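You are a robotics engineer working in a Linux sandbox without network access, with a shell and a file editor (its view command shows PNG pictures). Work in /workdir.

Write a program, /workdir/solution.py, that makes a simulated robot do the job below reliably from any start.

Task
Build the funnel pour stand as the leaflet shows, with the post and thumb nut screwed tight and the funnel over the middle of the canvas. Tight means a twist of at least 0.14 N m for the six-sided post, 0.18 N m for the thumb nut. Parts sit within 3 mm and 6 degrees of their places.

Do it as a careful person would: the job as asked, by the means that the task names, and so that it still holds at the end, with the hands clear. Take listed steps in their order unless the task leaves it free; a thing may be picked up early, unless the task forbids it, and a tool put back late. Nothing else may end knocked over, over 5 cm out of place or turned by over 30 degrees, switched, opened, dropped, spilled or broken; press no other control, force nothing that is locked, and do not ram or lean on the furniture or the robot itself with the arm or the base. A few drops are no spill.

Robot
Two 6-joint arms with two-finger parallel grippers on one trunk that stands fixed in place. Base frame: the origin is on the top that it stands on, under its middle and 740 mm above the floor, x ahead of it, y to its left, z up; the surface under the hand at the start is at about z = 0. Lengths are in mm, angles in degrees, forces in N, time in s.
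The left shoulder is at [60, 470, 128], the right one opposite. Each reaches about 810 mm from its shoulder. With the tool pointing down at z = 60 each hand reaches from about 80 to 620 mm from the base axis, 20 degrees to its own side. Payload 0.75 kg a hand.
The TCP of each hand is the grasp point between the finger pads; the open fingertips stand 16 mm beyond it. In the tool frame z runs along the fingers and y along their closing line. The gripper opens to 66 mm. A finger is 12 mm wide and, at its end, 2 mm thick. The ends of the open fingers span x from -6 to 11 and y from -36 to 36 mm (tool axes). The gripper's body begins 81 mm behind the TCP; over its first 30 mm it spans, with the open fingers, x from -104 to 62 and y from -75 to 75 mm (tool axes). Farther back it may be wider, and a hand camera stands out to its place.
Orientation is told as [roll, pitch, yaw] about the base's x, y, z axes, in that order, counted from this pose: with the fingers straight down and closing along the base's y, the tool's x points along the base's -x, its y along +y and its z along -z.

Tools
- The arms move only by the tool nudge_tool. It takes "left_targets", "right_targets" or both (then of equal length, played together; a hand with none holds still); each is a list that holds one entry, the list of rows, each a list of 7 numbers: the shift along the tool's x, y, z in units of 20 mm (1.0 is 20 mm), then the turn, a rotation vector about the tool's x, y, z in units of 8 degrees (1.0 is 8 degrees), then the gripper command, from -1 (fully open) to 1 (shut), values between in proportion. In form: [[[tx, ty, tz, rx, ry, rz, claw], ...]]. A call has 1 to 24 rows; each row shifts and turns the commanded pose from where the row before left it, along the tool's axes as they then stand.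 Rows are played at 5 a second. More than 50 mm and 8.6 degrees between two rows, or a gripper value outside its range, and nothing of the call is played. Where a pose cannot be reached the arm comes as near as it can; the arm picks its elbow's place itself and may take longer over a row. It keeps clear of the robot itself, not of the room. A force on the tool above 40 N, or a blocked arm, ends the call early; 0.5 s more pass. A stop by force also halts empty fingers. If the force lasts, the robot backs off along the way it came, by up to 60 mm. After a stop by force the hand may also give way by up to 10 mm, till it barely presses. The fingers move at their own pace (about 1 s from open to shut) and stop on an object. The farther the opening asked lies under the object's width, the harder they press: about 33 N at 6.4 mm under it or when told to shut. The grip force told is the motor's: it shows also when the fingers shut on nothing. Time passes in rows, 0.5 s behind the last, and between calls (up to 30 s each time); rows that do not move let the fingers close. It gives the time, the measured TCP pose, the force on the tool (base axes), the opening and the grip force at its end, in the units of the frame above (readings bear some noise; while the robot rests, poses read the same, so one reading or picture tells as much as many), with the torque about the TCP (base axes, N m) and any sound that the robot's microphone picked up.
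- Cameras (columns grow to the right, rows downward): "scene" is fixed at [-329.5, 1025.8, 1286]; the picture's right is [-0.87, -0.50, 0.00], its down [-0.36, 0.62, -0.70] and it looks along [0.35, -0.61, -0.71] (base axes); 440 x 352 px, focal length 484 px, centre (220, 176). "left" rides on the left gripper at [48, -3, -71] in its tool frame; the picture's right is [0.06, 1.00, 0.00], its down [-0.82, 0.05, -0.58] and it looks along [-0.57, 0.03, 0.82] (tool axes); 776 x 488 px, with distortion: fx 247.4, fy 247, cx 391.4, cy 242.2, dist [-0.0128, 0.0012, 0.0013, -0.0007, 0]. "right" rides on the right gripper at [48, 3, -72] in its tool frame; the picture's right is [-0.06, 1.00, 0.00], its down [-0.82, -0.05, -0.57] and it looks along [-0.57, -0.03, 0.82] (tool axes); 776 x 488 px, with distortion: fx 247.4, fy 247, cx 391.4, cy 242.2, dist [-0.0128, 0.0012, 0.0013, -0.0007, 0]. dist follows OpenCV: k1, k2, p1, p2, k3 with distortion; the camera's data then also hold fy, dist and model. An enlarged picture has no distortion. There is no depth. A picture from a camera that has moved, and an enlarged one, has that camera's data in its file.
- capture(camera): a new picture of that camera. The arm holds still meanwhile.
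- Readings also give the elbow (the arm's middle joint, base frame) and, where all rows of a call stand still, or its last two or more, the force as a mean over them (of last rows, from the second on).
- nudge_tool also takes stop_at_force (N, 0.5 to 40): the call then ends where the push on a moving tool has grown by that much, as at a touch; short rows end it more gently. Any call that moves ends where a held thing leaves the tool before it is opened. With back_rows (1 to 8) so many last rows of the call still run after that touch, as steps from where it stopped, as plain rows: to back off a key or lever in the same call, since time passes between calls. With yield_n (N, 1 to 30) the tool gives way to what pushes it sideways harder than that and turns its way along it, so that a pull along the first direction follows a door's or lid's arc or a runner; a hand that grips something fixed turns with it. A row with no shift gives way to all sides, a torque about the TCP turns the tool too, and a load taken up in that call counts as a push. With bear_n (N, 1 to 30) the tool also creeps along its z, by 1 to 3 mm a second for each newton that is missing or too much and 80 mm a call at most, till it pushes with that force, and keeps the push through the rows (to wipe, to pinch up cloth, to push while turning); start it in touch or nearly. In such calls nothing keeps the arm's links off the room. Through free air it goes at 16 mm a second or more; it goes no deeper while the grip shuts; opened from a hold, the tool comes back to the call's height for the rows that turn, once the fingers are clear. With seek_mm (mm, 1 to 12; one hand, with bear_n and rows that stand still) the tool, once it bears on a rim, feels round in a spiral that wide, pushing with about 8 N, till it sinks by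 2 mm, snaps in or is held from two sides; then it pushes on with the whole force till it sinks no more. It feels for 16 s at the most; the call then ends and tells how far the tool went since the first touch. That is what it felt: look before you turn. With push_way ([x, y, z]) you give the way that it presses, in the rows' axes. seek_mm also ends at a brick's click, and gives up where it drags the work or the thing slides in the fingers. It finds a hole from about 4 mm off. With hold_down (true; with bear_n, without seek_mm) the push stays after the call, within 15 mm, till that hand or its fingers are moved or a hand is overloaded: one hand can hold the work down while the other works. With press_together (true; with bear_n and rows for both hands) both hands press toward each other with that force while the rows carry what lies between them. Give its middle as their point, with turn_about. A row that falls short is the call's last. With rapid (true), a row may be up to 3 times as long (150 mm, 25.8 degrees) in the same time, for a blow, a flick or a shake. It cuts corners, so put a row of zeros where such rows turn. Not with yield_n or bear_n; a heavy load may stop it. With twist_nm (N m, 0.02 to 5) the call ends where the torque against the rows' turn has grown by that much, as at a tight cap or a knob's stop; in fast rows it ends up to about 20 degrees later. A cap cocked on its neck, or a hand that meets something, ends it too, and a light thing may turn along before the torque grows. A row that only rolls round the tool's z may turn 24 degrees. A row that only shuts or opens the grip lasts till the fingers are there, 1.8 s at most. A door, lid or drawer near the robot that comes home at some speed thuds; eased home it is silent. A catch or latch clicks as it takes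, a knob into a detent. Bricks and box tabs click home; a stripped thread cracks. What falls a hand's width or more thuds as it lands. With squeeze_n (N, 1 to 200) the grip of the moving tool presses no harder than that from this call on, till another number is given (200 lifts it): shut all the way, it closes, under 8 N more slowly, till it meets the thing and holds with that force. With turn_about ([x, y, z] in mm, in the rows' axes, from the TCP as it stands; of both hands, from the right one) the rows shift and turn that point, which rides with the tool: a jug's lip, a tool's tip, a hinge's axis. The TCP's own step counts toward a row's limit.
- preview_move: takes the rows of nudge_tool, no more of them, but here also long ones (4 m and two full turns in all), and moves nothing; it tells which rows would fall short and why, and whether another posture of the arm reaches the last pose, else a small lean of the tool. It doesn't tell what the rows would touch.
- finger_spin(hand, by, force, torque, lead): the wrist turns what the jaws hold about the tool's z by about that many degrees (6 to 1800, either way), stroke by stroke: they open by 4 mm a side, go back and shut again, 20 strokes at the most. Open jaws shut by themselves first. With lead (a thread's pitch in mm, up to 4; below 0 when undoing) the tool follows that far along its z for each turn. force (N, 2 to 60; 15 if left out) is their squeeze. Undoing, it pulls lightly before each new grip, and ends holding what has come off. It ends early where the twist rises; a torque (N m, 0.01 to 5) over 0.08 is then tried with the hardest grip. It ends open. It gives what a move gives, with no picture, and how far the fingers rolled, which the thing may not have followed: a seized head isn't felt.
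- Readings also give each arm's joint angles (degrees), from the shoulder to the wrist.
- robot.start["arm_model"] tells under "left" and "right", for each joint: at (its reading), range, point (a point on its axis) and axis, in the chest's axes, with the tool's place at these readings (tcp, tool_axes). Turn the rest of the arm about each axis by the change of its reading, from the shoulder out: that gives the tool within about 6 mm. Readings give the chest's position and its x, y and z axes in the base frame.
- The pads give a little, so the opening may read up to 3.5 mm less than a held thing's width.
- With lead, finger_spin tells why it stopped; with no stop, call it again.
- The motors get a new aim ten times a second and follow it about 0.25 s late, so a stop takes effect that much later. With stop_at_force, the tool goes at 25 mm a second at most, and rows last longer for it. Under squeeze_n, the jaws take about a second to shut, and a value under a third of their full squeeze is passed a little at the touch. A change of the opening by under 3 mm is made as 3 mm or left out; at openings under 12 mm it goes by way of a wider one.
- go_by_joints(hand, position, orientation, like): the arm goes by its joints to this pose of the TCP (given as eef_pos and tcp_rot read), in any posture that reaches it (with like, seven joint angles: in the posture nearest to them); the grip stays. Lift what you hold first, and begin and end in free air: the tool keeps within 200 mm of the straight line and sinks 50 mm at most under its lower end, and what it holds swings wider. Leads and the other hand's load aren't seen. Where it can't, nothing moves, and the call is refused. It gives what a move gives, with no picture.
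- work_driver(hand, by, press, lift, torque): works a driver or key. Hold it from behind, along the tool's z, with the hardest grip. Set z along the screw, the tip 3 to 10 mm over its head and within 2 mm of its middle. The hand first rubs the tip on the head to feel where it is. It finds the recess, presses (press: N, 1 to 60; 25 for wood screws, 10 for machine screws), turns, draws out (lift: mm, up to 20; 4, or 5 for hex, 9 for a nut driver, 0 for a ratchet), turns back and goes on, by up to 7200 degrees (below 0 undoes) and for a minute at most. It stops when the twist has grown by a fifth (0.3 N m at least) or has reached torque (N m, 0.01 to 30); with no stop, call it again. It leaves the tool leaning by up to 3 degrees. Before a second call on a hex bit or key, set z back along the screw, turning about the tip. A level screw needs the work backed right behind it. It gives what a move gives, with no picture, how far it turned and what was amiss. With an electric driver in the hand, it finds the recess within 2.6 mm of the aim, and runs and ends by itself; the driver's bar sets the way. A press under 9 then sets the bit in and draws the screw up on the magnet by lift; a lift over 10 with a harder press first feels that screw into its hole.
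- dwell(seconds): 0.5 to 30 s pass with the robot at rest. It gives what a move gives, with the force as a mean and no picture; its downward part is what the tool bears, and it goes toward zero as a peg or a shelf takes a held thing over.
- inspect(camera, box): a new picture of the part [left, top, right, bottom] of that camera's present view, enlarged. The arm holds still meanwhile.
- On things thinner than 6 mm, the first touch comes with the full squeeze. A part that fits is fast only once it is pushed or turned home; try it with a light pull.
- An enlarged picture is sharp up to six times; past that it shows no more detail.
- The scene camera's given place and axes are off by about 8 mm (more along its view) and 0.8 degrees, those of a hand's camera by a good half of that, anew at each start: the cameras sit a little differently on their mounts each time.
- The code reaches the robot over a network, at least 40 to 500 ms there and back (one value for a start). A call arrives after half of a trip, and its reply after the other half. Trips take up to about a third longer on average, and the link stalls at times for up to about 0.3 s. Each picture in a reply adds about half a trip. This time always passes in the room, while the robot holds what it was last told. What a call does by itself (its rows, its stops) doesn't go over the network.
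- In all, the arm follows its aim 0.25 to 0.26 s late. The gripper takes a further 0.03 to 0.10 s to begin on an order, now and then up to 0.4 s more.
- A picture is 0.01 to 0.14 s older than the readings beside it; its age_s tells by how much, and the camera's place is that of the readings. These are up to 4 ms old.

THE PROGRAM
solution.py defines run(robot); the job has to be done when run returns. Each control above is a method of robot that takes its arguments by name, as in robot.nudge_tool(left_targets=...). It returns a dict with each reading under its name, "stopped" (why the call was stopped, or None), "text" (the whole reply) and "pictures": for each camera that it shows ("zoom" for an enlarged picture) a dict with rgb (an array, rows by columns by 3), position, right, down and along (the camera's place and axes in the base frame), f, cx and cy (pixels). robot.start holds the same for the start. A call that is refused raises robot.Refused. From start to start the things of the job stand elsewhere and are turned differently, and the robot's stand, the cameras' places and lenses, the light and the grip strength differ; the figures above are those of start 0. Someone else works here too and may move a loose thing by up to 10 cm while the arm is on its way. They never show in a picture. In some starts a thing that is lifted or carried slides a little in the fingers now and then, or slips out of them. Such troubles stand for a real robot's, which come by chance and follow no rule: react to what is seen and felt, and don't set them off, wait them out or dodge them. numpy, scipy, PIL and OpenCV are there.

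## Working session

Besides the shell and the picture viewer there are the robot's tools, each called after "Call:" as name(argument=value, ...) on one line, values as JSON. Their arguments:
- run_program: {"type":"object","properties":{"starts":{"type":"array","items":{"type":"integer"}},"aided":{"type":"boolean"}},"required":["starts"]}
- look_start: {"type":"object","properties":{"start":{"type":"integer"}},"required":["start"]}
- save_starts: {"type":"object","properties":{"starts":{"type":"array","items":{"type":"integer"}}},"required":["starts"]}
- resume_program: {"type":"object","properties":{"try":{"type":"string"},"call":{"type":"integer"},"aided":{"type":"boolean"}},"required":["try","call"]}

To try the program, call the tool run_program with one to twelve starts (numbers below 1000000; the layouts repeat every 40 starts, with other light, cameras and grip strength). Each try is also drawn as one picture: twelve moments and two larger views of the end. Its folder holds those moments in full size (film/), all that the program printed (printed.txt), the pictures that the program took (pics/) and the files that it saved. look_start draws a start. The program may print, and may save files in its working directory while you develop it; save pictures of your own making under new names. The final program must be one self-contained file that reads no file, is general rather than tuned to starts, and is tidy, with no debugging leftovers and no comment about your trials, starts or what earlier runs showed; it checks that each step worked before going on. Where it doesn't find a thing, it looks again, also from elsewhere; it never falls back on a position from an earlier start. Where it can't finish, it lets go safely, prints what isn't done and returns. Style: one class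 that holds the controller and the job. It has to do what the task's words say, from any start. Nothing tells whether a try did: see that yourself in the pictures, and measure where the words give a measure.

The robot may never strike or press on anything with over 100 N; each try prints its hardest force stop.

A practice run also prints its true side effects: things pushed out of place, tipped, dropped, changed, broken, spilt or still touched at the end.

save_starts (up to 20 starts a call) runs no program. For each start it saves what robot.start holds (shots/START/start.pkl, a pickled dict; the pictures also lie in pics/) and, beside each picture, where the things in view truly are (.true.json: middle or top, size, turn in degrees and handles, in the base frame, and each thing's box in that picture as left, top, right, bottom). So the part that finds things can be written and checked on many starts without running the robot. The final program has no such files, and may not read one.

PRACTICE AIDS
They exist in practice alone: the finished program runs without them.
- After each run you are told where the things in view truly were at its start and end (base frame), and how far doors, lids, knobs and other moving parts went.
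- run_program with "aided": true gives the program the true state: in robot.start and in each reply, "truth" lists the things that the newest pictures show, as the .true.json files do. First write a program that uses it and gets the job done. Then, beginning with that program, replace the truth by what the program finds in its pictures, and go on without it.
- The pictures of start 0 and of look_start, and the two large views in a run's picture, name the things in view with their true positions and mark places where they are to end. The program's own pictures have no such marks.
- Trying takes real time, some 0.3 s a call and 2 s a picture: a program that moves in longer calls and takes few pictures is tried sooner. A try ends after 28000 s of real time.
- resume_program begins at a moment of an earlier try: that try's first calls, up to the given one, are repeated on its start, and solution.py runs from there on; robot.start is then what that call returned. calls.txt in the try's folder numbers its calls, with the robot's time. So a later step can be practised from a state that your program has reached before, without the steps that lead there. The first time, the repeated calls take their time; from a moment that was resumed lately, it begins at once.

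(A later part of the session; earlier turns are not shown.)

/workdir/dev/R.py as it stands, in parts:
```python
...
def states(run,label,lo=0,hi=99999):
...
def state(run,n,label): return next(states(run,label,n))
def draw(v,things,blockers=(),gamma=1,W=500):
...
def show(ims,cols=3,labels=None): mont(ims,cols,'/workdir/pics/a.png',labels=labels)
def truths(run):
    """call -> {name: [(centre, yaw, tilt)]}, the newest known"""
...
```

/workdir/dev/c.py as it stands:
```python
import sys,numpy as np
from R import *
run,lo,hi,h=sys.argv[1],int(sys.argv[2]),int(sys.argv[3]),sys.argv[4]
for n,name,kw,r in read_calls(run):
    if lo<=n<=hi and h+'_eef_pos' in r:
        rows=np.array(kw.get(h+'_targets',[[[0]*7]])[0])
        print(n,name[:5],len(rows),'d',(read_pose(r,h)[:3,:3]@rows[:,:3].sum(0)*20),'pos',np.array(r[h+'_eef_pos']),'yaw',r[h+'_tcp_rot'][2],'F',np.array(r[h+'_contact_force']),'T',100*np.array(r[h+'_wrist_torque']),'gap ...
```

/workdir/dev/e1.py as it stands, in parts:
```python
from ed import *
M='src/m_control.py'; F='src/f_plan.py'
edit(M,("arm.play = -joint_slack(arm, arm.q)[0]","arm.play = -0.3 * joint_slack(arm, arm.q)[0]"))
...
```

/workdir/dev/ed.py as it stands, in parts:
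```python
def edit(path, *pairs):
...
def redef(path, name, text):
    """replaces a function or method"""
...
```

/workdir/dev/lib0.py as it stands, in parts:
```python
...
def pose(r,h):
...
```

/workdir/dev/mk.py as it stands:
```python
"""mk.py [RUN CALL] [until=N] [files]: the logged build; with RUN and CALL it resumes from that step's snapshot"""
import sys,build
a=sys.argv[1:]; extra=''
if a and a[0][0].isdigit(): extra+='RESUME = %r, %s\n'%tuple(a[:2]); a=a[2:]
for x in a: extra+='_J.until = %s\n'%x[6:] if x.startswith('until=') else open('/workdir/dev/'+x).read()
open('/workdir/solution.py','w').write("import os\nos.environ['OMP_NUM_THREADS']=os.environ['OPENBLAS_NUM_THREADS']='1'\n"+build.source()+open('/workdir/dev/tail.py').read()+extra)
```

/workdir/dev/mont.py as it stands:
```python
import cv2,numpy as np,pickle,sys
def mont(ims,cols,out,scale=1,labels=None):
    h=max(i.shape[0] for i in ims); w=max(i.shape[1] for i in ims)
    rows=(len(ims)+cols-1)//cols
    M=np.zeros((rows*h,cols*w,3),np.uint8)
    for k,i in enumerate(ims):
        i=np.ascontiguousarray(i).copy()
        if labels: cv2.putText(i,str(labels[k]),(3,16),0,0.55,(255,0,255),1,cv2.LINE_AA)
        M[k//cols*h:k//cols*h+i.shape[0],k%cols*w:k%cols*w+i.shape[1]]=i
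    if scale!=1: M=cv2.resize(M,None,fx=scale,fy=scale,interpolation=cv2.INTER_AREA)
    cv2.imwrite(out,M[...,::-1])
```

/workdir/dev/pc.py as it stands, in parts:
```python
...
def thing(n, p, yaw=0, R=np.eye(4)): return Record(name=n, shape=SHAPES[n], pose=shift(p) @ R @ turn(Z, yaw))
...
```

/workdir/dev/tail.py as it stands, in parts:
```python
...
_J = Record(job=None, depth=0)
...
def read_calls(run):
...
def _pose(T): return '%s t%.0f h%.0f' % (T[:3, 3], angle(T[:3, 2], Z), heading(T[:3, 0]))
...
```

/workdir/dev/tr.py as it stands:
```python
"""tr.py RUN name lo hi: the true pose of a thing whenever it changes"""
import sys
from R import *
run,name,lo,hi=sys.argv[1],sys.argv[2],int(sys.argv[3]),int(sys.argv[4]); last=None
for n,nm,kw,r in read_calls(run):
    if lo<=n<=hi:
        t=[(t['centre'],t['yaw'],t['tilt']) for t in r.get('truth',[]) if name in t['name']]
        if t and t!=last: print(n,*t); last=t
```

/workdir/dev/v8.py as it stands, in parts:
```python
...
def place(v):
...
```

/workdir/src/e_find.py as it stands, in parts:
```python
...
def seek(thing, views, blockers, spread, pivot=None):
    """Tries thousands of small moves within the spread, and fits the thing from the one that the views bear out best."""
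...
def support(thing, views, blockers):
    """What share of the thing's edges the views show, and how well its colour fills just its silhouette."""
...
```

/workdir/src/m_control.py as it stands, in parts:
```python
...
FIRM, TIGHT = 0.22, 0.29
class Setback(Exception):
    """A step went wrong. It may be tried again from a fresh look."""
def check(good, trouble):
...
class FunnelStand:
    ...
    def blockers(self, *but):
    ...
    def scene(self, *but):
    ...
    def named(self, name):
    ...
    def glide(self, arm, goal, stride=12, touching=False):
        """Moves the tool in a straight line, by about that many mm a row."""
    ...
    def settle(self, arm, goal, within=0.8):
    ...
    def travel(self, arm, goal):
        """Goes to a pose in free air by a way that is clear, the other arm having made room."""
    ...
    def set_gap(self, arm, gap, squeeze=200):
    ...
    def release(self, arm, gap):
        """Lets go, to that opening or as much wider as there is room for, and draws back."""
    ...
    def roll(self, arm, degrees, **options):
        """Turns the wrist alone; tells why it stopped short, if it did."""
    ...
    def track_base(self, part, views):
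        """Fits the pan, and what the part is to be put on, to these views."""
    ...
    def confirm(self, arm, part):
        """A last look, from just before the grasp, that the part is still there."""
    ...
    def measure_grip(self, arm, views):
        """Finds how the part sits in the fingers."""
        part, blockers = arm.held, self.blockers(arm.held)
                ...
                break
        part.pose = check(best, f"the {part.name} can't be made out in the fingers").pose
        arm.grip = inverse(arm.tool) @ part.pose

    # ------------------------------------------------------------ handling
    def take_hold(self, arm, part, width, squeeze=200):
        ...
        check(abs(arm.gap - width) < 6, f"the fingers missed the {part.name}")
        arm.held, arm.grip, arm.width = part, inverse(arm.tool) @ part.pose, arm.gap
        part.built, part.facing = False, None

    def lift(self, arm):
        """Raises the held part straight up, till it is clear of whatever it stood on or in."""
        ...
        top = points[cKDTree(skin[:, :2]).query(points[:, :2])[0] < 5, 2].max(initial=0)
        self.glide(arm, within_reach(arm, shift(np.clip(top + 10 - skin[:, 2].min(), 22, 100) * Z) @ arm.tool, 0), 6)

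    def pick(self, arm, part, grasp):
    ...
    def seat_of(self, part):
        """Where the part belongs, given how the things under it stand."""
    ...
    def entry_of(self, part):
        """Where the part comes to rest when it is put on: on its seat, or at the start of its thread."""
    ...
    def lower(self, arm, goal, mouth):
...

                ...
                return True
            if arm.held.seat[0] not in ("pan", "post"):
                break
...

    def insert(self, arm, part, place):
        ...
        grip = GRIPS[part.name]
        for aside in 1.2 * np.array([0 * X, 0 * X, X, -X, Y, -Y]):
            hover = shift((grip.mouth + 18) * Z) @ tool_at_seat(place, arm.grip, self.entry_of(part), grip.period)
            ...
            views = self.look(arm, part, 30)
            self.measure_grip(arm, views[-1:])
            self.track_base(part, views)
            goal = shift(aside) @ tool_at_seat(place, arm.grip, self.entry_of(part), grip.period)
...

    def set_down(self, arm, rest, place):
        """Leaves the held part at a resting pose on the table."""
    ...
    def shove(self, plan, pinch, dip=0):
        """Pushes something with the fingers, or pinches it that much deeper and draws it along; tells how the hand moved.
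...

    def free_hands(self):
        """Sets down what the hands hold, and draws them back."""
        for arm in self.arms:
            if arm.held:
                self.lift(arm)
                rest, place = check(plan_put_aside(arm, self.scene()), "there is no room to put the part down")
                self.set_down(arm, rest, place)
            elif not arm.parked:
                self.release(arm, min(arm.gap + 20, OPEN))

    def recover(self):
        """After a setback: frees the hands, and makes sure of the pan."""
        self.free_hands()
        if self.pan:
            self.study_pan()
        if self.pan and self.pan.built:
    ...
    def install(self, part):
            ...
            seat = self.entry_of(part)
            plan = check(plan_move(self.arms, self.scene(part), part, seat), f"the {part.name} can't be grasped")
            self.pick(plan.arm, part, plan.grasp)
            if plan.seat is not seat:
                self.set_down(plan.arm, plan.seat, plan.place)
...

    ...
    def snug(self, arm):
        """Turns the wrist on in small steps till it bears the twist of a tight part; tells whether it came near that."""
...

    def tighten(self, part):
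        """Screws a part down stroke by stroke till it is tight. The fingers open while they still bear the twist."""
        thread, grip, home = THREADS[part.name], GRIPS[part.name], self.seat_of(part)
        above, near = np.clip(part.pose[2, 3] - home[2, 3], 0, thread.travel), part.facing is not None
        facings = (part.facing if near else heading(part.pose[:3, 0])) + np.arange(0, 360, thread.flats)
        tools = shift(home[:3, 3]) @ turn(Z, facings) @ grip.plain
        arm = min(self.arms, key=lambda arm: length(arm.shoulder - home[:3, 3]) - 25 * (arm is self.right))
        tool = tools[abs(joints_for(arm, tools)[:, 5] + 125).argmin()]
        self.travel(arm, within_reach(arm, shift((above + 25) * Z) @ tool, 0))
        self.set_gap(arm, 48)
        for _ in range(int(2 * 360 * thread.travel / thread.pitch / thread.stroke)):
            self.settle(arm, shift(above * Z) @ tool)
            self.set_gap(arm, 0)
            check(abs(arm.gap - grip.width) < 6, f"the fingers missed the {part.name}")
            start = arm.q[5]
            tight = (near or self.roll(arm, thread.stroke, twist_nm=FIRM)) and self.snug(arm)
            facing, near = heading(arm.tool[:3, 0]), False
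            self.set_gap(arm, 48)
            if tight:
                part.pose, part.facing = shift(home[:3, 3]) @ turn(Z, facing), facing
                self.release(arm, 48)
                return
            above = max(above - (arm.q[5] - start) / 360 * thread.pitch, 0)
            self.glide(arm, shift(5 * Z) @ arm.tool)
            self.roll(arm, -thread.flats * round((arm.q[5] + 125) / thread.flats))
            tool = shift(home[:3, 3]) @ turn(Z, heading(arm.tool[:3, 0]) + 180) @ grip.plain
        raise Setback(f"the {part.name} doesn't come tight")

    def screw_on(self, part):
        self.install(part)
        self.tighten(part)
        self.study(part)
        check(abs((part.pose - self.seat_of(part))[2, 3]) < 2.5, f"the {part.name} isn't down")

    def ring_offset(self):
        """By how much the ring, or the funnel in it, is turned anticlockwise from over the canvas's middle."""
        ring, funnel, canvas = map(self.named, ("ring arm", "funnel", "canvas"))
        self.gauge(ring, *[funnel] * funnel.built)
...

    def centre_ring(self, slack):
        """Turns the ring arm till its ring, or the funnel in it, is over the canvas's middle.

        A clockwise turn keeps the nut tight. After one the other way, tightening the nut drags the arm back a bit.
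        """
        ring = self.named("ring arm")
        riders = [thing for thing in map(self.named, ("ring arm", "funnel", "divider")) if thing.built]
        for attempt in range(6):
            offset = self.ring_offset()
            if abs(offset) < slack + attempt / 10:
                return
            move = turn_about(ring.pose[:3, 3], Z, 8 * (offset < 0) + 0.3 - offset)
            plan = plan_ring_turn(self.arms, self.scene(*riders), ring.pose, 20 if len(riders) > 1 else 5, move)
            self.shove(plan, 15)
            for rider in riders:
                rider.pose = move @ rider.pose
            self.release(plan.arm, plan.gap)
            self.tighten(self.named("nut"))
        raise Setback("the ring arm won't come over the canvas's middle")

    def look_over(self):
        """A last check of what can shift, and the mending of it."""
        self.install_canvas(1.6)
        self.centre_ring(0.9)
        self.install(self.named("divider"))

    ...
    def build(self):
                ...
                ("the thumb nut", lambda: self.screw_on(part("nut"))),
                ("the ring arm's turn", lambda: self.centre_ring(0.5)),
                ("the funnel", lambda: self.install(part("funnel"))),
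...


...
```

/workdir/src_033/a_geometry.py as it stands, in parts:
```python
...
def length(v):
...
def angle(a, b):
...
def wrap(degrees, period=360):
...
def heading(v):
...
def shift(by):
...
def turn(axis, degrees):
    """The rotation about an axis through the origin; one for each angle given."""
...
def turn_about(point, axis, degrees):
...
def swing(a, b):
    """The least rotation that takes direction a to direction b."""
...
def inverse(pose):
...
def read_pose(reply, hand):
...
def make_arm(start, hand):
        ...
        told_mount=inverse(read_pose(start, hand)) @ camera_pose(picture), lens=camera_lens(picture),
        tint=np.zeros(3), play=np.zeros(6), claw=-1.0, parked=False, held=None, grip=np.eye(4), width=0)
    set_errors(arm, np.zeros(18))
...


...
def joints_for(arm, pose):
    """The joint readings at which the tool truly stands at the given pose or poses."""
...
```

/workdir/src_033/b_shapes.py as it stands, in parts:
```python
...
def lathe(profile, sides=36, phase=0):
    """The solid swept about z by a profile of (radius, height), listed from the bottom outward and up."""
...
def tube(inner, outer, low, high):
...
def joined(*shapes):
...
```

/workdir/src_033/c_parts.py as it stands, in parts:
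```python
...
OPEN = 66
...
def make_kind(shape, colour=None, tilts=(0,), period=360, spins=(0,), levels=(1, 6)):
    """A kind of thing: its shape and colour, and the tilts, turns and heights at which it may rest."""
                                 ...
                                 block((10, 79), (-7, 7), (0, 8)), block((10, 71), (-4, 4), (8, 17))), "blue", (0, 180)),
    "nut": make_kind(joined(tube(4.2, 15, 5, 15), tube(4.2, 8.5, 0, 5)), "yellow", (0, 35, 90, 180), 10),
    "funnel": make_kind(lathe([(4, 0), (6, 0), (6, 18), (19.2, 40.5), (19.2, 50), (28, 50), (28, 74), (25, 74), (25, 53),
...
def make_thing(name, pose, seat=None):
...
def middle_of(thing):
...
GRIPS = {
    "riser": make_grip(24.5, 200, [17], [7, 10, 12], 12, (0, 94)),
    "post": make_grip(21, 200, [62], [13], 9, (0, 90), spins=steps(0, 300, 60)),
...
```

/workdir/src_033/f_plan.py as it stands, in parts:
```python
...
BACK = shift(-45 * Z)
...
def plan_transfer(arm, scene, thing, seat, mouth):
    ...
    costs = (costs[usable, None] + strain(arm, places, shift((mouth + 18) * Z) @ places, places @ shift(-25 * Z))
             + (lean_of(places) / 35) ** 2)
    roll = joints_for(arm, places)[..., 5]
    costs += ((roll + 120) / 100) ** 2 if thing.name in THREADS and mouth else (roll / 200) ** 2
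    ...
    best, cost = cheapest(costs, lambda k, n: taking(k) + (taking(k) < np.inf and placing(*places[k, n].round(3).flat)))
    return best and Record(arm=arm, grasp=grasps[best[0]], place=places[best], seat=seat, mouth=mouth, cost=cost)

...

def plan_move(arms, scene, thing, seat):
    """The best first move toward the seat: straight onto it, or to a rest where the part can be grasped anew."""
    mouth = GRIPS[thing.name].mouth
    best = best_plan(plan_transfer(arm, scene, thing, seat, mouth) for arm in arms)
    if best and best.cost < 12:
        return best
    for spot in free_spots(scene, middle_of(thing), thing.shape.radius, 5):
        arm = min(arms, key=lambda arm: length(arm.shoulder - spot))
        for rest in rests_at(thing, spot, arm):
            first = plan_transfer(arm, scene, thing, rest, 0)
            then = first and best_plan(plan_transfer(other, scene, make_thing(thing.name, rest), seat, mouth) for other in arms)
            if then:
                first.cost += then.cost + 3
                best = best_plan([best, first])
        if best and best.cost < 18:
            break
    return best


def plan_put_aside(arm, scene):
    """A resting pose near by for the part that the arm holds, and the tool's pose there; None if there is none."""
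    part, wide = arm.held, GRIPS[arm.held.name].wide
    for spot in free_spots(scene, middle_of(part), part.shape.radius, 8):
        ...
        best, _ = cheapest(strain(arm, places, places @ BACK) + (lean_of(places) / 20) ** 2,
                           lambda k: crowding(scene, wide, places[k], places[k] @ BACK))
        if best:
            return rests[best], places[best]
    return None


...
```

View /workdir/pics/a.png

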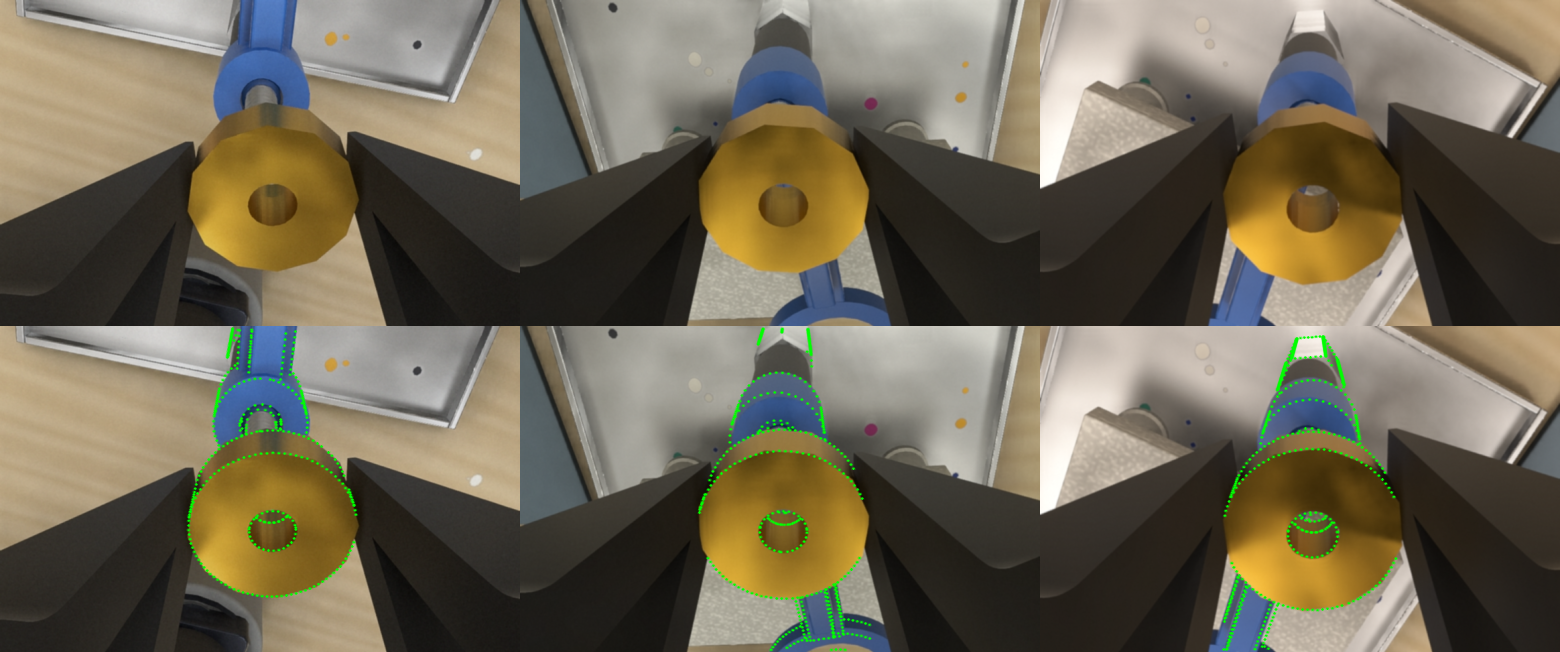

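```bash
cd /workdir/dev; cat > n3.py <<'E'
from R import *
import glob,os,sys,copy
sol.log=lambda *a:None
def nutkind(r,sides,hole=4.2): return make_kind(joined(lathe([(hole,5),(r,5),(r,15),(hole,15)],sides),tube(hole,8.5,0,5)),"yellow",(0,),10)
kinds={'15':nutkind(15,36),'14.7':nutkind(14.7,36),'12gon':nutkind(15,12),'12h4':nutkind(15,12,4.0),'12h4.4':nutkind(15,12,4.4)}
res={k:[] for k in kinds}
for run in sorted(map(os.path.basename,glob.glob('/workdir/runs/03[23]*'))):
    T=truths(run)
    for J,((views,),_) in [(J,a) for J,a in states(run,'track_pan') if any(x.held and x.held.name=='nut' for x in J.arms)]:
        sol._J.job=J
        arm=[x for x in J.arms if x.held][0]; nut=arm.held; t=T[J.n]
        k=lambda s:[v for n,v in t.items() if s in n and 'board' not in n][0][0]
        if k('nut')[2]>20: continue
        true=(k('nut')[0]-k('post')[0])
        R_=arm.tool[:3,:3]; loc=lambda v:np.r_[(v*[1,1,0]@R_)[:2],v[2]]
        J.track_base(nut,views); post=J.named('post'); ring=J.named('ring arm')
        line=[]
        for name,kind in kinds.items():
            best=None
            for spin in ((0,10,20) if name[:2]=='12' else (0,)):
                g=make_thing('nut',nut.pose@turn(Z,spin)); g.shape=kind.shape
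                seek(g,views[-1:],J.blockers(nut),(2,.5,2,1.5,7,5),arm.tool@shift(9*Z)); g.score=support(g,views[-1:],J.blockers(nut))
                if not best or g.score[0]>best.score[0]: best=g
            e=loc(middle_of(best)-middle_of(post)-true); res[name].append([*e,angle(best.pose[:3,2],Z)-k('nut')[2],best.score[0]]); line.append('%s %.2f'%(e,best.score[0]))
        print(run[4:],*line)
np.set_printoptions(precision=2)
for k,v in res.items(): print(k,np.mean(v,0),np.std(v,0))
E
time python3 n3.py
```

```text
start0 [-0.7  0.   1.4] 0.86 [0.2 0.  2.7] 0.87 [0.3 0.  2.8] 0.89 [ 0.3 -0.   2.8] 0.86 [ 0.3 -0.   2.8] 0.91
start1 [ 0.5 -0.2  0.3] 0.84 [ 1.5 -0.1  1.7] 0.84 [ 1.6 -0.1  1.9] 0.89 [ 1.6 -0.1  1.9] 0.86 [ 1.6 -0.1  1.8] 0.90
start18 [-1.4  0.5 -0.9] 0.83 [-0.8  0.5  0.8] 0.85 [-0.8  0.5  0.9] 0.89 [-0.8  0.5  0.9] 0.85 [-0.8  0.5  0.9] 0.91
start24 [-0.8 -0.6 -0.4] 0.83 [-0.  -0.5  1.2] 0.84 [ 0.1 -0.5  1.5] 0.87 [ 0.1 -0.5  1.5] 0.83 [ 0.2 -0.5  1.5] 0.89
start36 [-1.5  0.   1.5] 0.86 [-0.6  0.   2.7] 0.87 [-0.5  0.   2.8] 0.90 [-0.5  0.   2.8] 0.87 [-0.6  0.   2.8] 0.91
start39 [-0.4 -0.1 -0.1] 0.82 [ 0.2 -0.   1.4] 0.84 [0.3 0.  1.6] 0.88 [0.3 0.  1.6] 0.84 [0.4 0.  1.5] 0.89
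start44 [-2.3 -0.5 -1.3] 0.88 [-1.4 -0.5  0.2] 0.89 [-1.3 -0.4  0.3] 0.92 [-1.3 -0.4  0.3] 0.89 [-1.3 -0.4  0.3] 0.94
start45 [-0.8 -1.2 -0.8] 0.85 [ 0.  -1.   0.5] 0.86 [ 0.1 -1.   0.7] 0.90 [ 0.1 -1.   0.7] 0.87 [ 0.1 -1.   0.7] 0.90
start47 [-1.4 -0.1  0.5] 0.83 [-0.6 -0.   1.8] 0.83 [-0.6 -0.   1.9] 0.85 [-0.5 -0.   1.9] 0.82 [-0.6 -0.   1.9] 0.87
start48 [-0.6  0.1 -1.5] 0.84 [ 0.2  0.2 -0.2] 0.85 [0.3 0.1 0.1] 0.89 [0.3 0.1 0.1] 0.85 [0.3 0.1 0.1] 0.90
start49 [-0.3  1.1  1.2] 0.80 [0.1 1.1 2.8] 0.82 [0.1 1.  2.7] 0.88 [0.1 1.  2.7] 0.84 [0.1 1.  2.7] 0.90
start49 [0.4 0.9 0.6] 0.81 [0.6 0.8 0.4] 0.84 [0.5 0.9 0.4] 0.85 [0.5 0.9 0.4] 0.85 [0.5 0.8 0.4] 0.84
start49 [-1.  -1.2  1.7] 0.82 [-1.1 -1.3  3.2] 0.85 [-0.9 -1.1  3.2] 0.86 [-0.8 -1.2  3. ] 0.82 [-0.9 -1.2  3.1] 0.88
start51 [-1.   0.3 -1. ] 0.80 [-0.2  0.4  0.4] 0.82 [-0.1  0.4  0.6] 0.83 [-0.1  0.4  0.5] 0.81 [-0.1  0.4  0.5] 0.85
15 [-0.81 -0.07  0.08  0.15  0.83] [0.71 0.64 1.07 0.91 0.02]
14.7 [-0.14 -0.03  1.4   0.12  0.85] [0.7  0.63 1.06 0.91 0.02]
12gon [-0.05 -0.02  1.52 -0.08  0.88] [0.7  0.59 1.01 0.44 0.02]
12h4 [-0.04 -0.03  1.51 -0.06  0.85] [0.7  0.61 1.   0.45 0.02]
12h4.4 [-0.04 -0.03  1.5  -0.1   0.89] [0.7  0.6  1.   0.38 0.02]
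real	0m22.437s
user	0m22.220s
sys	0m0.946s
```

```bash
cd /workdir/dev; cat y3.py | head -30; cat > n4.py <<'E'
from R import *
for run in ('033_start47','033_start48','033_start51'):
    prev=None; out=[]
    for n,nm,kw,r in read_calls(run):
        if 'right_targets' in kw and n>590:
            rows=np.array(kw['right_targets'][0]); g=r['right_finger_gap']
            t=[t for t in r.get('truth',[]) if 'nut' in t['name']]
            if rows[-1,6]==1 and 26<g<32 and t and t[0]['centre'][2]>140:
                out.append('%.1f/%d'%(g,wrap(heading(read_pose(r,'right')[:3,0])-t[0]['yaw'],90))+('*' if 'squeeze_n' in kw else ''))
    print(run,*out[:60])
E
python3 n4.py
```

```text
from R import *
import glob,os,sys
for run in sys.argv[1:]:
  calls={n:(nm,kw,r) for n,nm,kw,r in read_calls(run)}
  for J,(a,k) in states(run,'tighten'):
    part=a[0]; home=J.seat_of(part); out=[]; prev={}
    for n in range(J.n+1,J.n+200):
        if n not in calls or calls[n][0]=='dwell': break
        nm,kw,r=calls[n]
        for arm in J.arms:
            if arm.hand+'_targets' not in kw: continue
            rows=np.array(kw[arm.hand+'_targets'][0]); g=r[arm.hand+'_finger_gap']
            if rows[0,6]==1 and rows[:,5].sum()>0:
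                T=true_tool(arm,told_joints(arm,read_pose(r,arm.hand)))
                tz=[t['centre'][2] for t in r['truth'] if part.name in t['name']]
                tw=-dot(r[arm.hand+'_wrist_torque'],T[:3,2])
                out.append('%.1f,%.1f,%.1f g%.1f z%s T%.0f%s'%(*((T[:3,3]-home[:3,3])-GRIPS[part.name].plain[:3,3]),g,'%d'%tz[0] if tz else '',100*tw,'!' if r['stopped'] else '') if len(rows)>4 or not out else 'T%.0f'%(100*tw))
    print(run[4:],J.n,part.name,'home z %.1f pan z %.1f'%(home[2,3],J.pan.pose[2,3]),' | '.join(out))
033_start47 26.9/17 26.9/18 26.9/18 26.9/18 26.9/18 26.9/18 26.9/18 26.9/18 26.9/18 26.9/18 26.9/18 26.9/18 26.9/18 26.9/18 26.9/16* 26.9/17 26.9/-28* 26.9/-28 26.9/16* 26.9/16 26.9/-28* 26.9/-27 26.9/16* 26.9/17 26.9/-28* 26.9/-27 27.1/16* 26.9/16 27.1/-28* 26.9/-27 26.9/17* 26.9/17 26.9/17 26.9/17 26.9/17 26.9/17 26.9/-24* 26.9/-25 26.9/-25 26.9/-26 26.9/-26 26.9/-27 26.9/-26
033_start48 26.9/-17 26.9/-17 26.9/-17 26.9/-17 26.9/-17 26.9/-17 26.9/-17 26.9/-17 26.9/-17 26.9/-17 26.9/-17 26.9/-17 26.9/-17 26.9/-17 26.9/-17 26.9/-17 28.9/0* 28.9/0 28.9/44* 26.9/32 26.9/-13* 26.9/-15 26.9/29* 26.9/29 26.9/-17* 26.9/-17 26.9/27* 26.9/26 26.9/-17* 26.9/-18 26.9/26* 26.9/26 26.9/-18* 26.9/-17 26.9/-17 26.9/-17 26.9/-17 26.9/29* 26.9/28 26.9/28 26.9/27
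033_start51 26.9/22 26.9/21 26.9/22 26.9/22 26.9/22 26.9/22 26.9/22 26.9/22 26.9/22 26.9/22 26.9/22 26.9/21 26.9/21 27.1/17* 26.9/20 26.9/-25* 26.9/-24 26.9/19* 26.9/21 26.9/-24* 26.9/-24 26.9/19* 26.9/20 26.9/-25* 26.9/-25 26.9/20* 26.9/20 26.9/-25* 26.9/-24 26.9/20* 26.9/20 26.9/20 26.9/20 26.9/-21* 26.9/-21 26.9/-21 26.9/-22 26.9/-23 26.9/-23 26.9/-24 26.9/-24* 26.9/-24 26.9/-23 26.9/-24 26.9/-24* 26.9/-25 26.9/-25 26.9/-25 26.9/-25 26.9/-26* 26.9/-25 27.1/-26* 27.1/-26 27.1/-26 27.1/-25 27.1/-26 28.3/-36* 28.3/-36 28.3/-36 28.3/-36
```

```bash
cd /workdir/dev; cat > e2.py <<'E'
from ed import *
M='src/m_control.py'; F='src/f_plan.py'; C='src/c_parts.py'
edit(C,("joined(tube(4.2, 15, 5, 15), tube(4.2, 8.5, 0, 5))","joined(tube(4.4, 14.65, 5, 15), tube(4.4, 8.5, 0, 5))"))
edit(M,('''            if arm.held.seat[0] not in ("pan", "post"):''','''            if arm.held.name not in ("riser", "post", "sleeve", "ring arm"):'''),
('''        for aside in 1.2 * np.array([0 * X, 0 * X, X, -X, Y, -Y]):''','''        for aside in [0 * X, 0 * X, *turn(Z, heading(place[:3, 0]) + np.array([0, 180, 60, 240, 120, 300]))[:, :3, 0]]:'''),
('''            self.measure_grip(arm, views[-1:])
''','''            check(self.measure_grip(arm, views[-1:]), f"the {part.name} can't be made out in the fingers")
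'''),
('''"""Finds how the part sits in the fingers."""''','''"""Finds how the part sits in the fingers; tells whether the views show it."""'''),
('''        part.pose = check(best, f"the {part.name} can't be made out in the fingers").pose
        arm.grip = inverse(arm.tool) @ part.pose
''','''        if best:
            part.pose, arm.grip = best.pose, inverse(arm.tool) @ best.pose
        return bool(best)
'''),
('''        arm.held, arm.grip, arm.width = part, inverse(arm.tool) @ part.pose, arm.gap
''','''        arm.held, arm.grip, arm.width, arm.source = part, inverse(arm.tool) @ part.pose, arm.gap, arm.tool
'''),
('''    def lift(self, arm):''','''    def lift(self, arm, least=22):'''),
('''        self.glide(arm, within_reach(arm, shift(np.clip(top + 10 - skin[:, 2].min(), 22, 100) * Z) @ arm.tool, 0), 6)''',
'''        rise = np.clip(top + 10 - skin[:, 2].min(), least, 100)
        self.glide(arm, within_reach(arm, shift(rise * Z) @ arm.tool, 0), 6)'''),
('''            self.pick(plan.arm, part, plan.grasp)
''','''            part.pose = plan.pose
            self.pick(plan.arm, part, plan.grasp)
'''),
("self.centre_ring(0.9)","self.centre_ring(1)"),("self.centre_ring(0.5)","self.centre_ring(0.7)"))
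edit('src/a_geometry.py',("held=None, grip=np.eye(4), width=0)","held=None, grip=None, width=0, source=None)"))
redef(M,'free_hands','''
    def free_hands(self):
        """Sets down what the hands hold, near by or else where it came from, and draws them back."""
        for arm in self.arms:
            if arm.held:
                self.lift(arm, 0)
                aside = arm.held.name in GRIPS and plan_put_aside(arm, self.scene())
                if aside:
                    self.set_down(arm, *aside)
                    continue
                self.travel(arm, within_reach(arm, shift(60 * Z) @ arm.source, 0))
                self.glide(arm, arm.source, 3, touching=True)
            if not arm.parked:
                self.release(arm, min(arm.gap + 20, OPEN))
''')
redef(M,'tighten','''
    def tighten(self, part):
        """Screws a part down stroke by stroke till it is tight. The fingers open while they still bear the twist.

        A grip beside the axis swings the hand round it, so the next grip is taken midway between the ends of that swing.
        """
        thread, grip, home = THREADS[part.name], GRIPS[part.name], self.seat_of(part)[:3, 3]
        above, near = np.clip(part.pose[2, 3] - home[2], 0, thread.travel), part.facing is not None
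        arm = min(self.arms, key=lambda arm: length(arm.shoulder - home) - 25 * (arm is self.right))

        def stance(facing):
            return shift(home + above * Z) @ turn(Z, facing) @ grip.plain

        facings = (part.facing if near else heading(part.pose[:3, 0])) + np.arange(0, 360, thread.flats)
        facing = facings[abs(joints_for(arm, stance(facings))[:, 5] + 125).argmin()]
        self.travel(arm, within_reach(arm, shift(25 * Z) @ stance(facing), 0))
        self.confirm(arm, part)
        self.set_gap(arm, 48)
        home[:2] = middle_of(part)[:2]
        for _ in range(int(2 * 360 * thread.travel / thread.pitch / thread.stroke)):
            self.settle(arm, stance(facing))
            self.set_gap(arm, 0)
            check(abs(arm.gap - grip.width) < 6, f"the fingers missed the {part.name}")
            start, wound = arm.tool, arm.q[5]
            tight = (near or self.roll(arm, thread.stroke, twist_nm=FIRM)) and self.snug(arm)
            home[:2], facing, near = (start + arm.tool)[:2, 3] / 2, heading(-arm.tool[:3, 0]), False
            self.set_gap(arm, 48)
            if tight:
                part.pose, part.facing = shift(self.seat_of(part)[:3, 3]) @ turn(Z, facing), facing
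                self.release(arm, 48)
                return
            above = max(above - (arm.q[5] - wound) / 360 * thread.pitch, 0)
            self.glide(arm, shift(5 * Z) @ arm.tool)
            self.roll(arm, -thread.flats * round((arm.q[5] + 125) / thread.flats))
            facing = heading(-arm.tool[:3, 0])
        raise Setback(f"the {part.name} doesn't come tight")
''')
redef(M,'centre_ring','''
    def centre_ring(self, slack):
        """Turns the ring arm till its ring, or the funnel in it, is over the canvas's middle.

        A clockwise turn keeps the nut tight, so the arm comes to its place that way, each time mending the last turn's miss.
        """
        ring, beyond, aimed = self.named("ring arm"), 0, False
        riders = [thing for thing in map(self.named, ("ring arm", "funnel", "divider")) if thing.built]
        for attempt in range(14):
            offset = self.ring_offset()
            if abs(offset) < slack + attempt / 20:
                return
            beyond += aimed * np.clip(0.8 * offset, -1.5, 1.5)
            aimed = 0 < offset < 20
            move = turn_about(ring.pose[:3, 3], Z, -min(offset + beyond, 20) if offset > 0 else min(8 - offset, 20))
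            plan = plan_ring_turn(self.arms, self.scene(*riders), ring.pose, 20 if len(riders) > 1 else 5, move)
            self.shove(plan, 15)
            for rider in riders:
                rider.pose = move @ rider.pose
            self.release(plan.arm, plan.gap)
            self.tighten(self.named("nut"))
        raise Setback("the ring arm won't come over the canvas's middle")
''')
edit(F,('''             + (lean_of(places) / 35) ** 2)
''','''             + (lean_of(places) / 35) ** 2 + (np.maximum(lean_of(places) - 55, 0) / 6) ** 2 * (mouth > 0))
'''),
('''Record(arm=arm, grasp=grasps[best[0]], place=places[best], seat=seat, mouth=mouth, cost=cost)''','''Record(arm=arm, pose=thing.pose, grasp=grasps[best[0]], place=places[best], seat=seat, cost=cost)'''),
('''lambda k: crowding(scene, wide, places[k], places[k] @ BACK))''','''lambda k: crowding(scene, wide, shift(3 * Z) @ places[k], places[k] @ BACK))'''))
redef(F,'plan_move','''
def plan_move(arms, scene, thing, seat):
    """The best first move toward the seat: straight onto it, or to a rest where the part can be grasped anew."""
    def transfer(arms, pose, goal, mouth):
        twins = [pose] + [pose @ turn_about(thing.shape.middle, X, 180)] * (thing.name == "sleeve")
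        return best_plan(plan_transfer(arm, scene, make_thing(thing.name, twin), goal, mouth) for arm in arms for twin in twins)

    best = transfer(arms, thing.pose, seat, GRIPS[thing.name].mouth)
    if best and best.cost < 12:
        return best
    for spot in free_spots(scene, middle_of(thing), thing.shape.radius, 5):
        arm = min(arms, key=lambda arm: length(arm.shoulder - spot))
        for rest in rests_at(thing, spot, arm):
            first = transfer([arm], thing.pose, rest, 0)
            then = first and transfer(arms, rest, seat, GRIPS[thing.name].mouth)
            if then:
                first.cost += then.cost + 3
                best = best_plan([best, first])
        if best and best.cost < 18:
            break
    return best
''')
E
python3 e2.py; cat > n5.py <<'E'
from R import *
import glob,os
for run in ('033_start46','033_start48','033_start49','033_start50','033_start51','033_start47'):
    for J,(a,k) in states(run,'pick'):
        part=a[1]
        if part.name!='sleeve': continue
        print(run,J.n,sol._pose(part.pose))
        plan_move(J.arms,J.scene(part),part,J.entry_of(part))
E
time python3 n5.py; grep -n "plan_move.*\|install sleeve" ../runs/033_start4[689]/out.txt ../runs/033_start5[01]/out.txt | grep -A1 "install sleeve" | grep plan_move | cut -c1-200
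```

```text
033_start46 485 [ 542.7 -216.4    9.4] t90 h-179
033_start48 497 [ 450.8 -264.6   10.3] t90 h4
033_start49 532 [ 503.5 -352.9    9.3] t91 h180
033_start50 519 [431.3 -61.2  10.3] t89 h-95
033_start51 477 [ 486.5 -335.1    9.4] t90 h178
033_start47 486 [ 323.6 -299.6    7.7] t0 h-133
../runs/033_start46/out.txt:136:#485    plan_move right 13.8 pick [ 509.6 -217.    18.4] lean 7>1 place [294.7 -40.  110.8] lean 82>139  (24s)
../runs/033_start48/out.txt:129:#497    plan_move right 17.0 pick [ 482.8 -265.5   22.2] lean 15>92 place [ 249.1 -102.1  108.5] lean 90>15  (12s)
../runs/033_start49/out.txt:137:#532    plan_move right 10.6 pick [ 538.7 -353.1   20.5] lean 16>180 place [291.1 -29.5 111.8] lean 75>148  
../runs/033_start50/out.txt:133:#519    plan_move right 20.7 pick [425.6 -92.6  22.5] lean 15>-8 place [263.5  23.1 109.5] lean 90>124  (51s)
../runs/033_start51/out.txt:129:#477    plan_move right 9.3 pick [ 523.1 -336.6   20.5] lean 23>178 place [279.2 -18.  114.4] lean 68>-21  
real	1m15.063s
user	1m13.588s
sys	0m0.772s
```

```bash
cd /workdir/dev; cat > n5.py <<'E'
from R import *
import glob,os,time
sol.log=lambda *a:print('   ',*a)
for run in ('033_start46','033_start48','033_start49','033_start50','033_start51','031_start10'):
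    for J,(a,k) in states(run,'pick'):
        part=a[1]
        if part.name!='sleeve': continue
        print(run,J.n,sol._pose(part.pose))
        p=plan_move(J.arms,J.scene(part),part,J.entry_of(part))
        if p and p.seat[2,3]<50: print('rest',sol._pose(p.seat)); plan_move(J.arms,J.scene(part),make_thing('sleeve',p.seat),J.entry_of(part))
E
time python3 n5.py | cat
```

```text
033_start46 485 [ 542.7 -216.4    9.4] t90 h-179
    plan_move right 17.5 pick [ 509.2 -217.    21.4] lean 7>1 place [ 458.1 -128.    21.9] lean 7>112 REST (37s)
rest [445.8 -96.7  10. ] t90 h-68
    plan_move left 5.8 pick [ 459.9 -132.4   16.4] lean 45>112 place [287.5 -27.8 115.9] lean 45>-86  (4s)
033_start48 497 [ 450.8 -264.6   10.3] t90 h4
    plan_move right 14.8 pick [ 485.7 -262.1   22.2] lean 15>-176 place [ 467.  -459.7   21.6] lean 15>73 REST (25s)
rest [ 477.4 -426.1   10. ] t90 h-107
    plan_move right 5.8 pick [ 466.  -462.8   16.4] lean 45>73 place [ 255.2 -102.3  114.9] lean 45>30  
033_start49 532 [ 503.5 -352.9    9.3] t91 h180
    plan_move right 10.2 pick [ 541.6 -353.1   19.3] lean 31>180 place [290.1 -28.9 114.7] lean 60>148  
033_start50 519 [431.3 -61.2  10.3] t89 h-95
    plan_move left 5.7 pick [428.1 -99.3  17.3] lean 44>85 place [257.9  39.3 115.8] lean 45>-100  (4s)
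033_start51 477 [ 486.5 -335.1    9.4] t90 h178
    plan_move right 10.8 pick [ 524.5 -336.6   19.8] lean 30>178 place [297.9 -28.2 115.8] lean 60>143  
real	1m18.011s
user	1m16.633s
sys	0m0.675s
```

```bash
cd /workdir/dev; cat replay.py | head -30; python3 mk.py; timeout 500 python3 replay.py 033_start47 2>&1 | tail -5 | cut -c1-200
```

```text
"""replay.py RUN: runs the present source against the recorded replies, till they run out or differ in kind"""
from R import *
import cv2
run_=sys.argv[1]; calls=read_calls(run_)
class Fake:
    class Refused(Exception): pass
    r=None; n=0
    def __init__(s):
        s.start=next(calls)[3]
        for k,v in s.start['pictures'].items(): v['rgb']=np.zeros((488,776,3),np.uint8)
    def __getattr__(s,name):
        def call(**kw):
            try: n,nm,_,rep=next(calls)
            except StopIteration: raise Halt()
            if nm!=name: raise Halt()
            s.n=n
            for v in rep['pictures'].values():
                if name in('capture','inspect'): v['rgb']=cv2.imread('/workdir/runs/%s/p/%d.png'%(run_,n))
            return rep
        return call
sol._J.job=J=FunnelStand(Fake())
try: J.build()
except Halt: print('end of record')
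#81     shove 200.0 3.0
#86       SETBACK something is in the right hand's way
#86   recover
Setback: something is in the right hand's way
end of record
```

```bash
cd /workdir/dev; python3 -m pyflakes ../solution.py 2>&1 | head; python3 -c "import ast;ast.parse(open('/workdir/solution.py').read())"
```

```text
python3.13: No module named pyflakes
```

Call:
run_program(starts=[52,53], aided=true)

```text
start 52: the program ran to its end; ended at 1685 s after 859 calls; force stops 1, the hardest at 40 N; side effects: none; picture: runs/034_start52/film.png
truly, at the start (base frame, mm): drip pan middle [308.0, -38.0, 11.0], turned 99.0 degrees; canvas riser middle [458.0, 292.0, 21.0], turned -124.0 degrees; canvas riser middle [402.0, 182.0, 21.0], turned 53.0 degrees; canvas riser middle [455.0, 151.0, 21.0], turned 116.0 degrees; canvas riser middle [262.0, 171.0, 21.0], turned 175.0 degrees; small canvas middle [325.0, 225.0, 49.0], turned -90.0 degrees; spacer sleeve middle [517.0, -340.0, 9.0], turned -94.0 degrees; ring arm middle [331.0, -395.0, 16.0], turned -113.0 degrees; pouring funnel middle [440.0, -245.0, 49.0], turned 90.0 degrees; funnel divider middle [360.0, -297.0, 28.0], turned 113.0 degrees; six-sided post middle [455.0, -385.0, 82.0], turned 90.0 degrees; thumb nut middle [284.0, -290.0, 14.0], turned 61.0 degrees; funnel board middle [365.0, -305.0, 31.0], turned -90.0 degrees; riser board middle [365.0, 225.0, 21.0], turned -90.0 degrees; funnel stand leaflet middle [634.0, -52.0, 133.0], turned -92.0 degrees; red painting t-shirt middle [306.0, -579.0, 35.0], its own corners (two of the hem, then the upper outer ends) [[246.0, -603.0, 1.0], [297.0, -556.0, 1.0], [412.0, -590.0, 1.0], [330.0, -618.0, 1.0]], the middle of its top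 edge [322.0, -600.0, 77.0], 17% lying open
truly, at the end (base frame, mm): drip pan middle [269.0, -7.0, 11.0], turned 90.0 degrees; canvas riser middle [258.0, -68.0, 23.0], turned -67.0 degrees; canvas riser middle [330.0, -67.0, 23.0], turned 169.0 degrees; canvas riser middle [258.0, 52.0, 23.0], turned -167.0 degrees; canvas riser middle [330.0, 53.0, 23.0], turned 107.0 degrees; small canvas middle [335.0, -8.0, 46.0], turned -125.0 degrees; spacer sleeve middle [517.0, -340.0, 9.0], turned -94.0 degrees; ring arm middle [330.0, -395.0, 16.0], turned -113.0 degrees; pouring funnel middle [439.0, -246.0, 49.0], turned 90.0 degrees; funnel divider middle [359.0, -297.0, 28.0], turned 112.0 degrees; six-sided post middle [233.0, 66.0, 20.0], turned -40.0 degrees; thumb nut middle [283.0, -290.0, 14.0], turned 60.0 degrees; yellow towel middle [335.0, 486.0, 22.0], its own corners [[279.0, 530.0, 1.0], [241.0, 446.0, 28.0], [267.0, 419.0, 1.0], [475.0, 424.0, 3.0]], 28% lying open; riser board middle [365.0, 225.0, 21.0], turned -90.0 degrees; funnel board middle [364.0, -305.0, 31.0], turned -90.0 degrees
Setback: the right hand lost its hold
Setback: the post isn't to be found
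Setback: the post isn't to be found
Setback: the post isn't to be found
Setback: the post isn't to be found
halted in step 8

start 53: the program ran to its end; ended at 1521 s after 857 calls; force stops 0; side effects: none; picture: runs/034_start53/film.png
truly, at the start (base frame, mm): drip pan middle [319.0, 19.0, 11.0], turned 95.0 degrees; canvas riser middle [390.0, 252.0, 21.0], turned 50.0 degrees; canvas riser middle [405.0, 304.0, 21.0], turned 90.0 degrees; canvas riser middle [404.0, 175.0, 21.0], turned 89.0 degrees; canvas riser middle [242.0, 185.0, 21.0], turned 170.0 degrees; small canvas middle [275.0, 275.0, 49.0], turned -90.0 degrees; spacer sleeve middle [375.0, -154.0, 31.0], turned 50.0 degrees; ring arm middle [285.0, -300.0, 16.0], turned -90.0 degrees; pouring funnel middle [155.0, -178.0, 20.0], turned -81.0 degrees; funnel divider middle [284.0, -205.0, 28.0], turned 160.0 degrees; six-sided post middle [405.0, -335.0, 82.0], turned 90.0 degrees; thumb nut middle [206.0, -242.0, 14.0], turned 102.0 degrees; riser board middle [315.0, 275.0, 21.0], turned -90.0 degrees; funnel board middle [315.0, -255.0, 31.0], turned -90.0 degrees; funnel stand leaflet middle [575.0, -48.0, 133.0], turned -89.0 degrees
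truly, at the end (base frame, mm): drip pan middle [264.0, 4.0, 11.0], turned 102.0 degrees; canvas riser middle [240.0, 61.0, 23.0], turned 99.0 degrees; canvas riser middle [336.0, -42.0, 23.0], turned 45.0 degrees; canvas riser middle [266.0, -57.0, 23.0], turned 149.0 degrees; small canvas middle [288.0, 9.0, 46.0], turned 102.0 degrees; spacer sleeve middle [186.0, -13.0, 101.0], turned -176.0 degrees; ring arm middle [244.0, 1.0, 136.0], turned 103.0 degrees; pouring funnel middle [288.0, 9.0, 121.0], turned 163.0 degrees; funnel divider middle [289.0, 9.0, 158.0], turned 13.0 degrees; six-sided post middle [185.0, -13.0, 84.0], turned -18.0 degrees; thumb nut middle [185.0, -13.0, 154.0], turned -97.0 degrees; riser board middle [315.0, 275.0, 21.0], turned -90.0 degrees; red painting t-shirt middle [256.0, -529.0, 35.0], its own corners (two of the hem, then the upper outer ends) [[197.0, -553.0, 1.0], [247.0, -506.0, 1.0], [362.0, -539.0, 1.0], [281.0, -568.0, 1.0]], the middle of its top edge [272.0, -550.0, 77.0], 17% lying open; funnel board middle [314.0, -255.0, 31.0], turned -90.0 degrees; yellow towel middle [285.0, 536.0, 22.0], its own corners [[229.0, 581.0, 1.0], [191.0, 496.0, 28.0], [217.0, 469.0, 1.0], [424.0, 474.0, 3.0]], 28% lying open
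The stand is built.
```

```bash
cd /workdir/dev; grep -n "STEP 8" ../runs/034_start52/out.txt | head -2; ./lg 034_start52 400 520 | head -60
```

```text
115:#409  STEP 8
129:#439  STEP 8
#401    = left from [296.7  87.2  60.8] lean 0>-96 by [  0.1 -10.4   0. ] got [ -0.7 -10.1  -0. ] 
#409    gauge canvas [-0.6  0.3  0.8  0.4] 0.76 
#409  STEP 8
#409  install post
#417    find post [ 460.8 -383.2    5.7] t0 h-3 0.67/0.20 
#417    plan_move right 0.0 pick [ 460.7 -383.3   80.7] lean 0>34 place [193.   -5.8  87.7] lean 0>123  
#427    insert right post
#431      STOP stopped in row 5 (right hand): the held thing left the tool; the commanded pose is now the
#431      SETBACK the right hand lost its hold
#431  recover
#439    place_pan 30.0
#439      plan_pan_place [274.5  -3.2   1.2] t1 h91 
#439  STEP 8
#439  install post
#447    find post [173.4 102.3  11.4] t87 h-124 0.28/0.24 (3s)
#447    find post [240.3 191.4  29.5] t100 h162 0.31/0.32 (4s)
#447    search post
#456      find post [187.1 -83.1  57.6] t87 h46 0.21/0.09 (4s)
#465      find post [232.3  60.3  62.5] t90 h-90 0.27/0.17 (3s)
#476      find post [313.9  94.8  24.2] t93 h-13 0.27/0.18 (3s)
#487      find post [ 548.9 -254.9   11.3] t90 h169 0.35/0.37 
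#497      find post [554.9  12.6  12.7] t90 h167 0.33/0.34 
#507      find post [ 170.  -446.    16.2] t88 h-161 0.18/0.13 
#517      find post [256.5 253.9   5.5] t81 h-124 0.24/0.25 
```

```bash
cd /workdir/dev; python3 c.py 034_start52 424 433 right | cut -c1-220; python3 tr.py 034_start52 post 420 440 | cut -c1-200; cat > n6.py <<'E'
from R import *
J,(a,k)=state('034_start52',447,'detect')
show([draw(v,[],W=700) for v in a[1]],2)
E
python3 n6.py
```

```text
424 nudge 2 d [-2.7 -0.3 -1.4] pos [ 455.2 -386.2  106.5] yaw -119.9 F [1.  0.3 1.9] T [  2. -23.  -1.] gap 33.0 
425 nudge 6 d [  1.5   0.1 -25.3] pos [ 456.2 -386.8   82. ] yaw -119.9 F [0.7 1.3 4.3] T [ 2. 33.  0.] gap 33.0 
426 nudge 2 d [0. 0. 0.] pos [ 456.  -386.8   81.5] yaw -119.8 F [1.6 0.2 5.7] T [ 4. 28. -3.] gap 20.3 
427 nudge 6 d [ 2.6  0.6 35.9] pos [ 454.1 -387.5  102.2] yaw -120.1 F [  2.6   0.5 -10.1] T [  7. -25.   5.] gap 20.3 
428 nudge 24 d [-80.4  67.9  93.3] pos [ 434.1 -276.   203.5] yaw -41.6 F [-9.3 -5.3 -5.6] T [ 7. 13. -1.] gap 20.3 
429 nudge 24 d [-160.4   -2.1    4.8] pos [ 346.5 -122.2  202.7] yaw 76.7 F [-4.9 -5.4 -3.2] T [-24.   5.  -2.] gap 20.3 
430 nudge 24 d [-153.5  -72.3    1.1] pos [193.2 -12.  196.8] yaw -165.0 F [ -3.6 -12.9  -6.4] T [-9. 16.  0.] gap 20.3 
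431 nudge 9 d [  2.   -1.7 -87.8] pos [194.3 -10.4 155.7] yaw -164.9 F [1.4 5.9 3.3] T [-22.  15.  -2.] gap 0.0 stopped in row 5 (right hand): the held thing left the tool; the commanded pose is now the measured one
432 nudge 2 d [0. 0. 0.] pos [194.3 -10.4 155.6] yaw -164.9 F [1.8 5.6 2.9] T [-22.  16.   0.] gap 0.0 
433 nudge 2 d [0. 0. 0.] pos [194.2 -10.1 155.5] yaw -164.9 F [-0.7  0.9 -0.4] T [ 11. -16.   1.] gap 66.0 
420 ([455.0, -385.0, 82.0], 90.0, 0)
426 ([456.0, -385.0, 82.0], 90.0, 1)
427 ([454.0, -386.0, 102.0], 90.0, 1)
428 ([433.0, -273.0, 204.0], 168.0, 1)
429 ([345.0, -119.0, 204.0], -73.0, 1)
430 ([191.0, -8.0, 198.0], 45.0, 0)
431 ([233.0, 66.0, 20.0], -40.0, 89)
```

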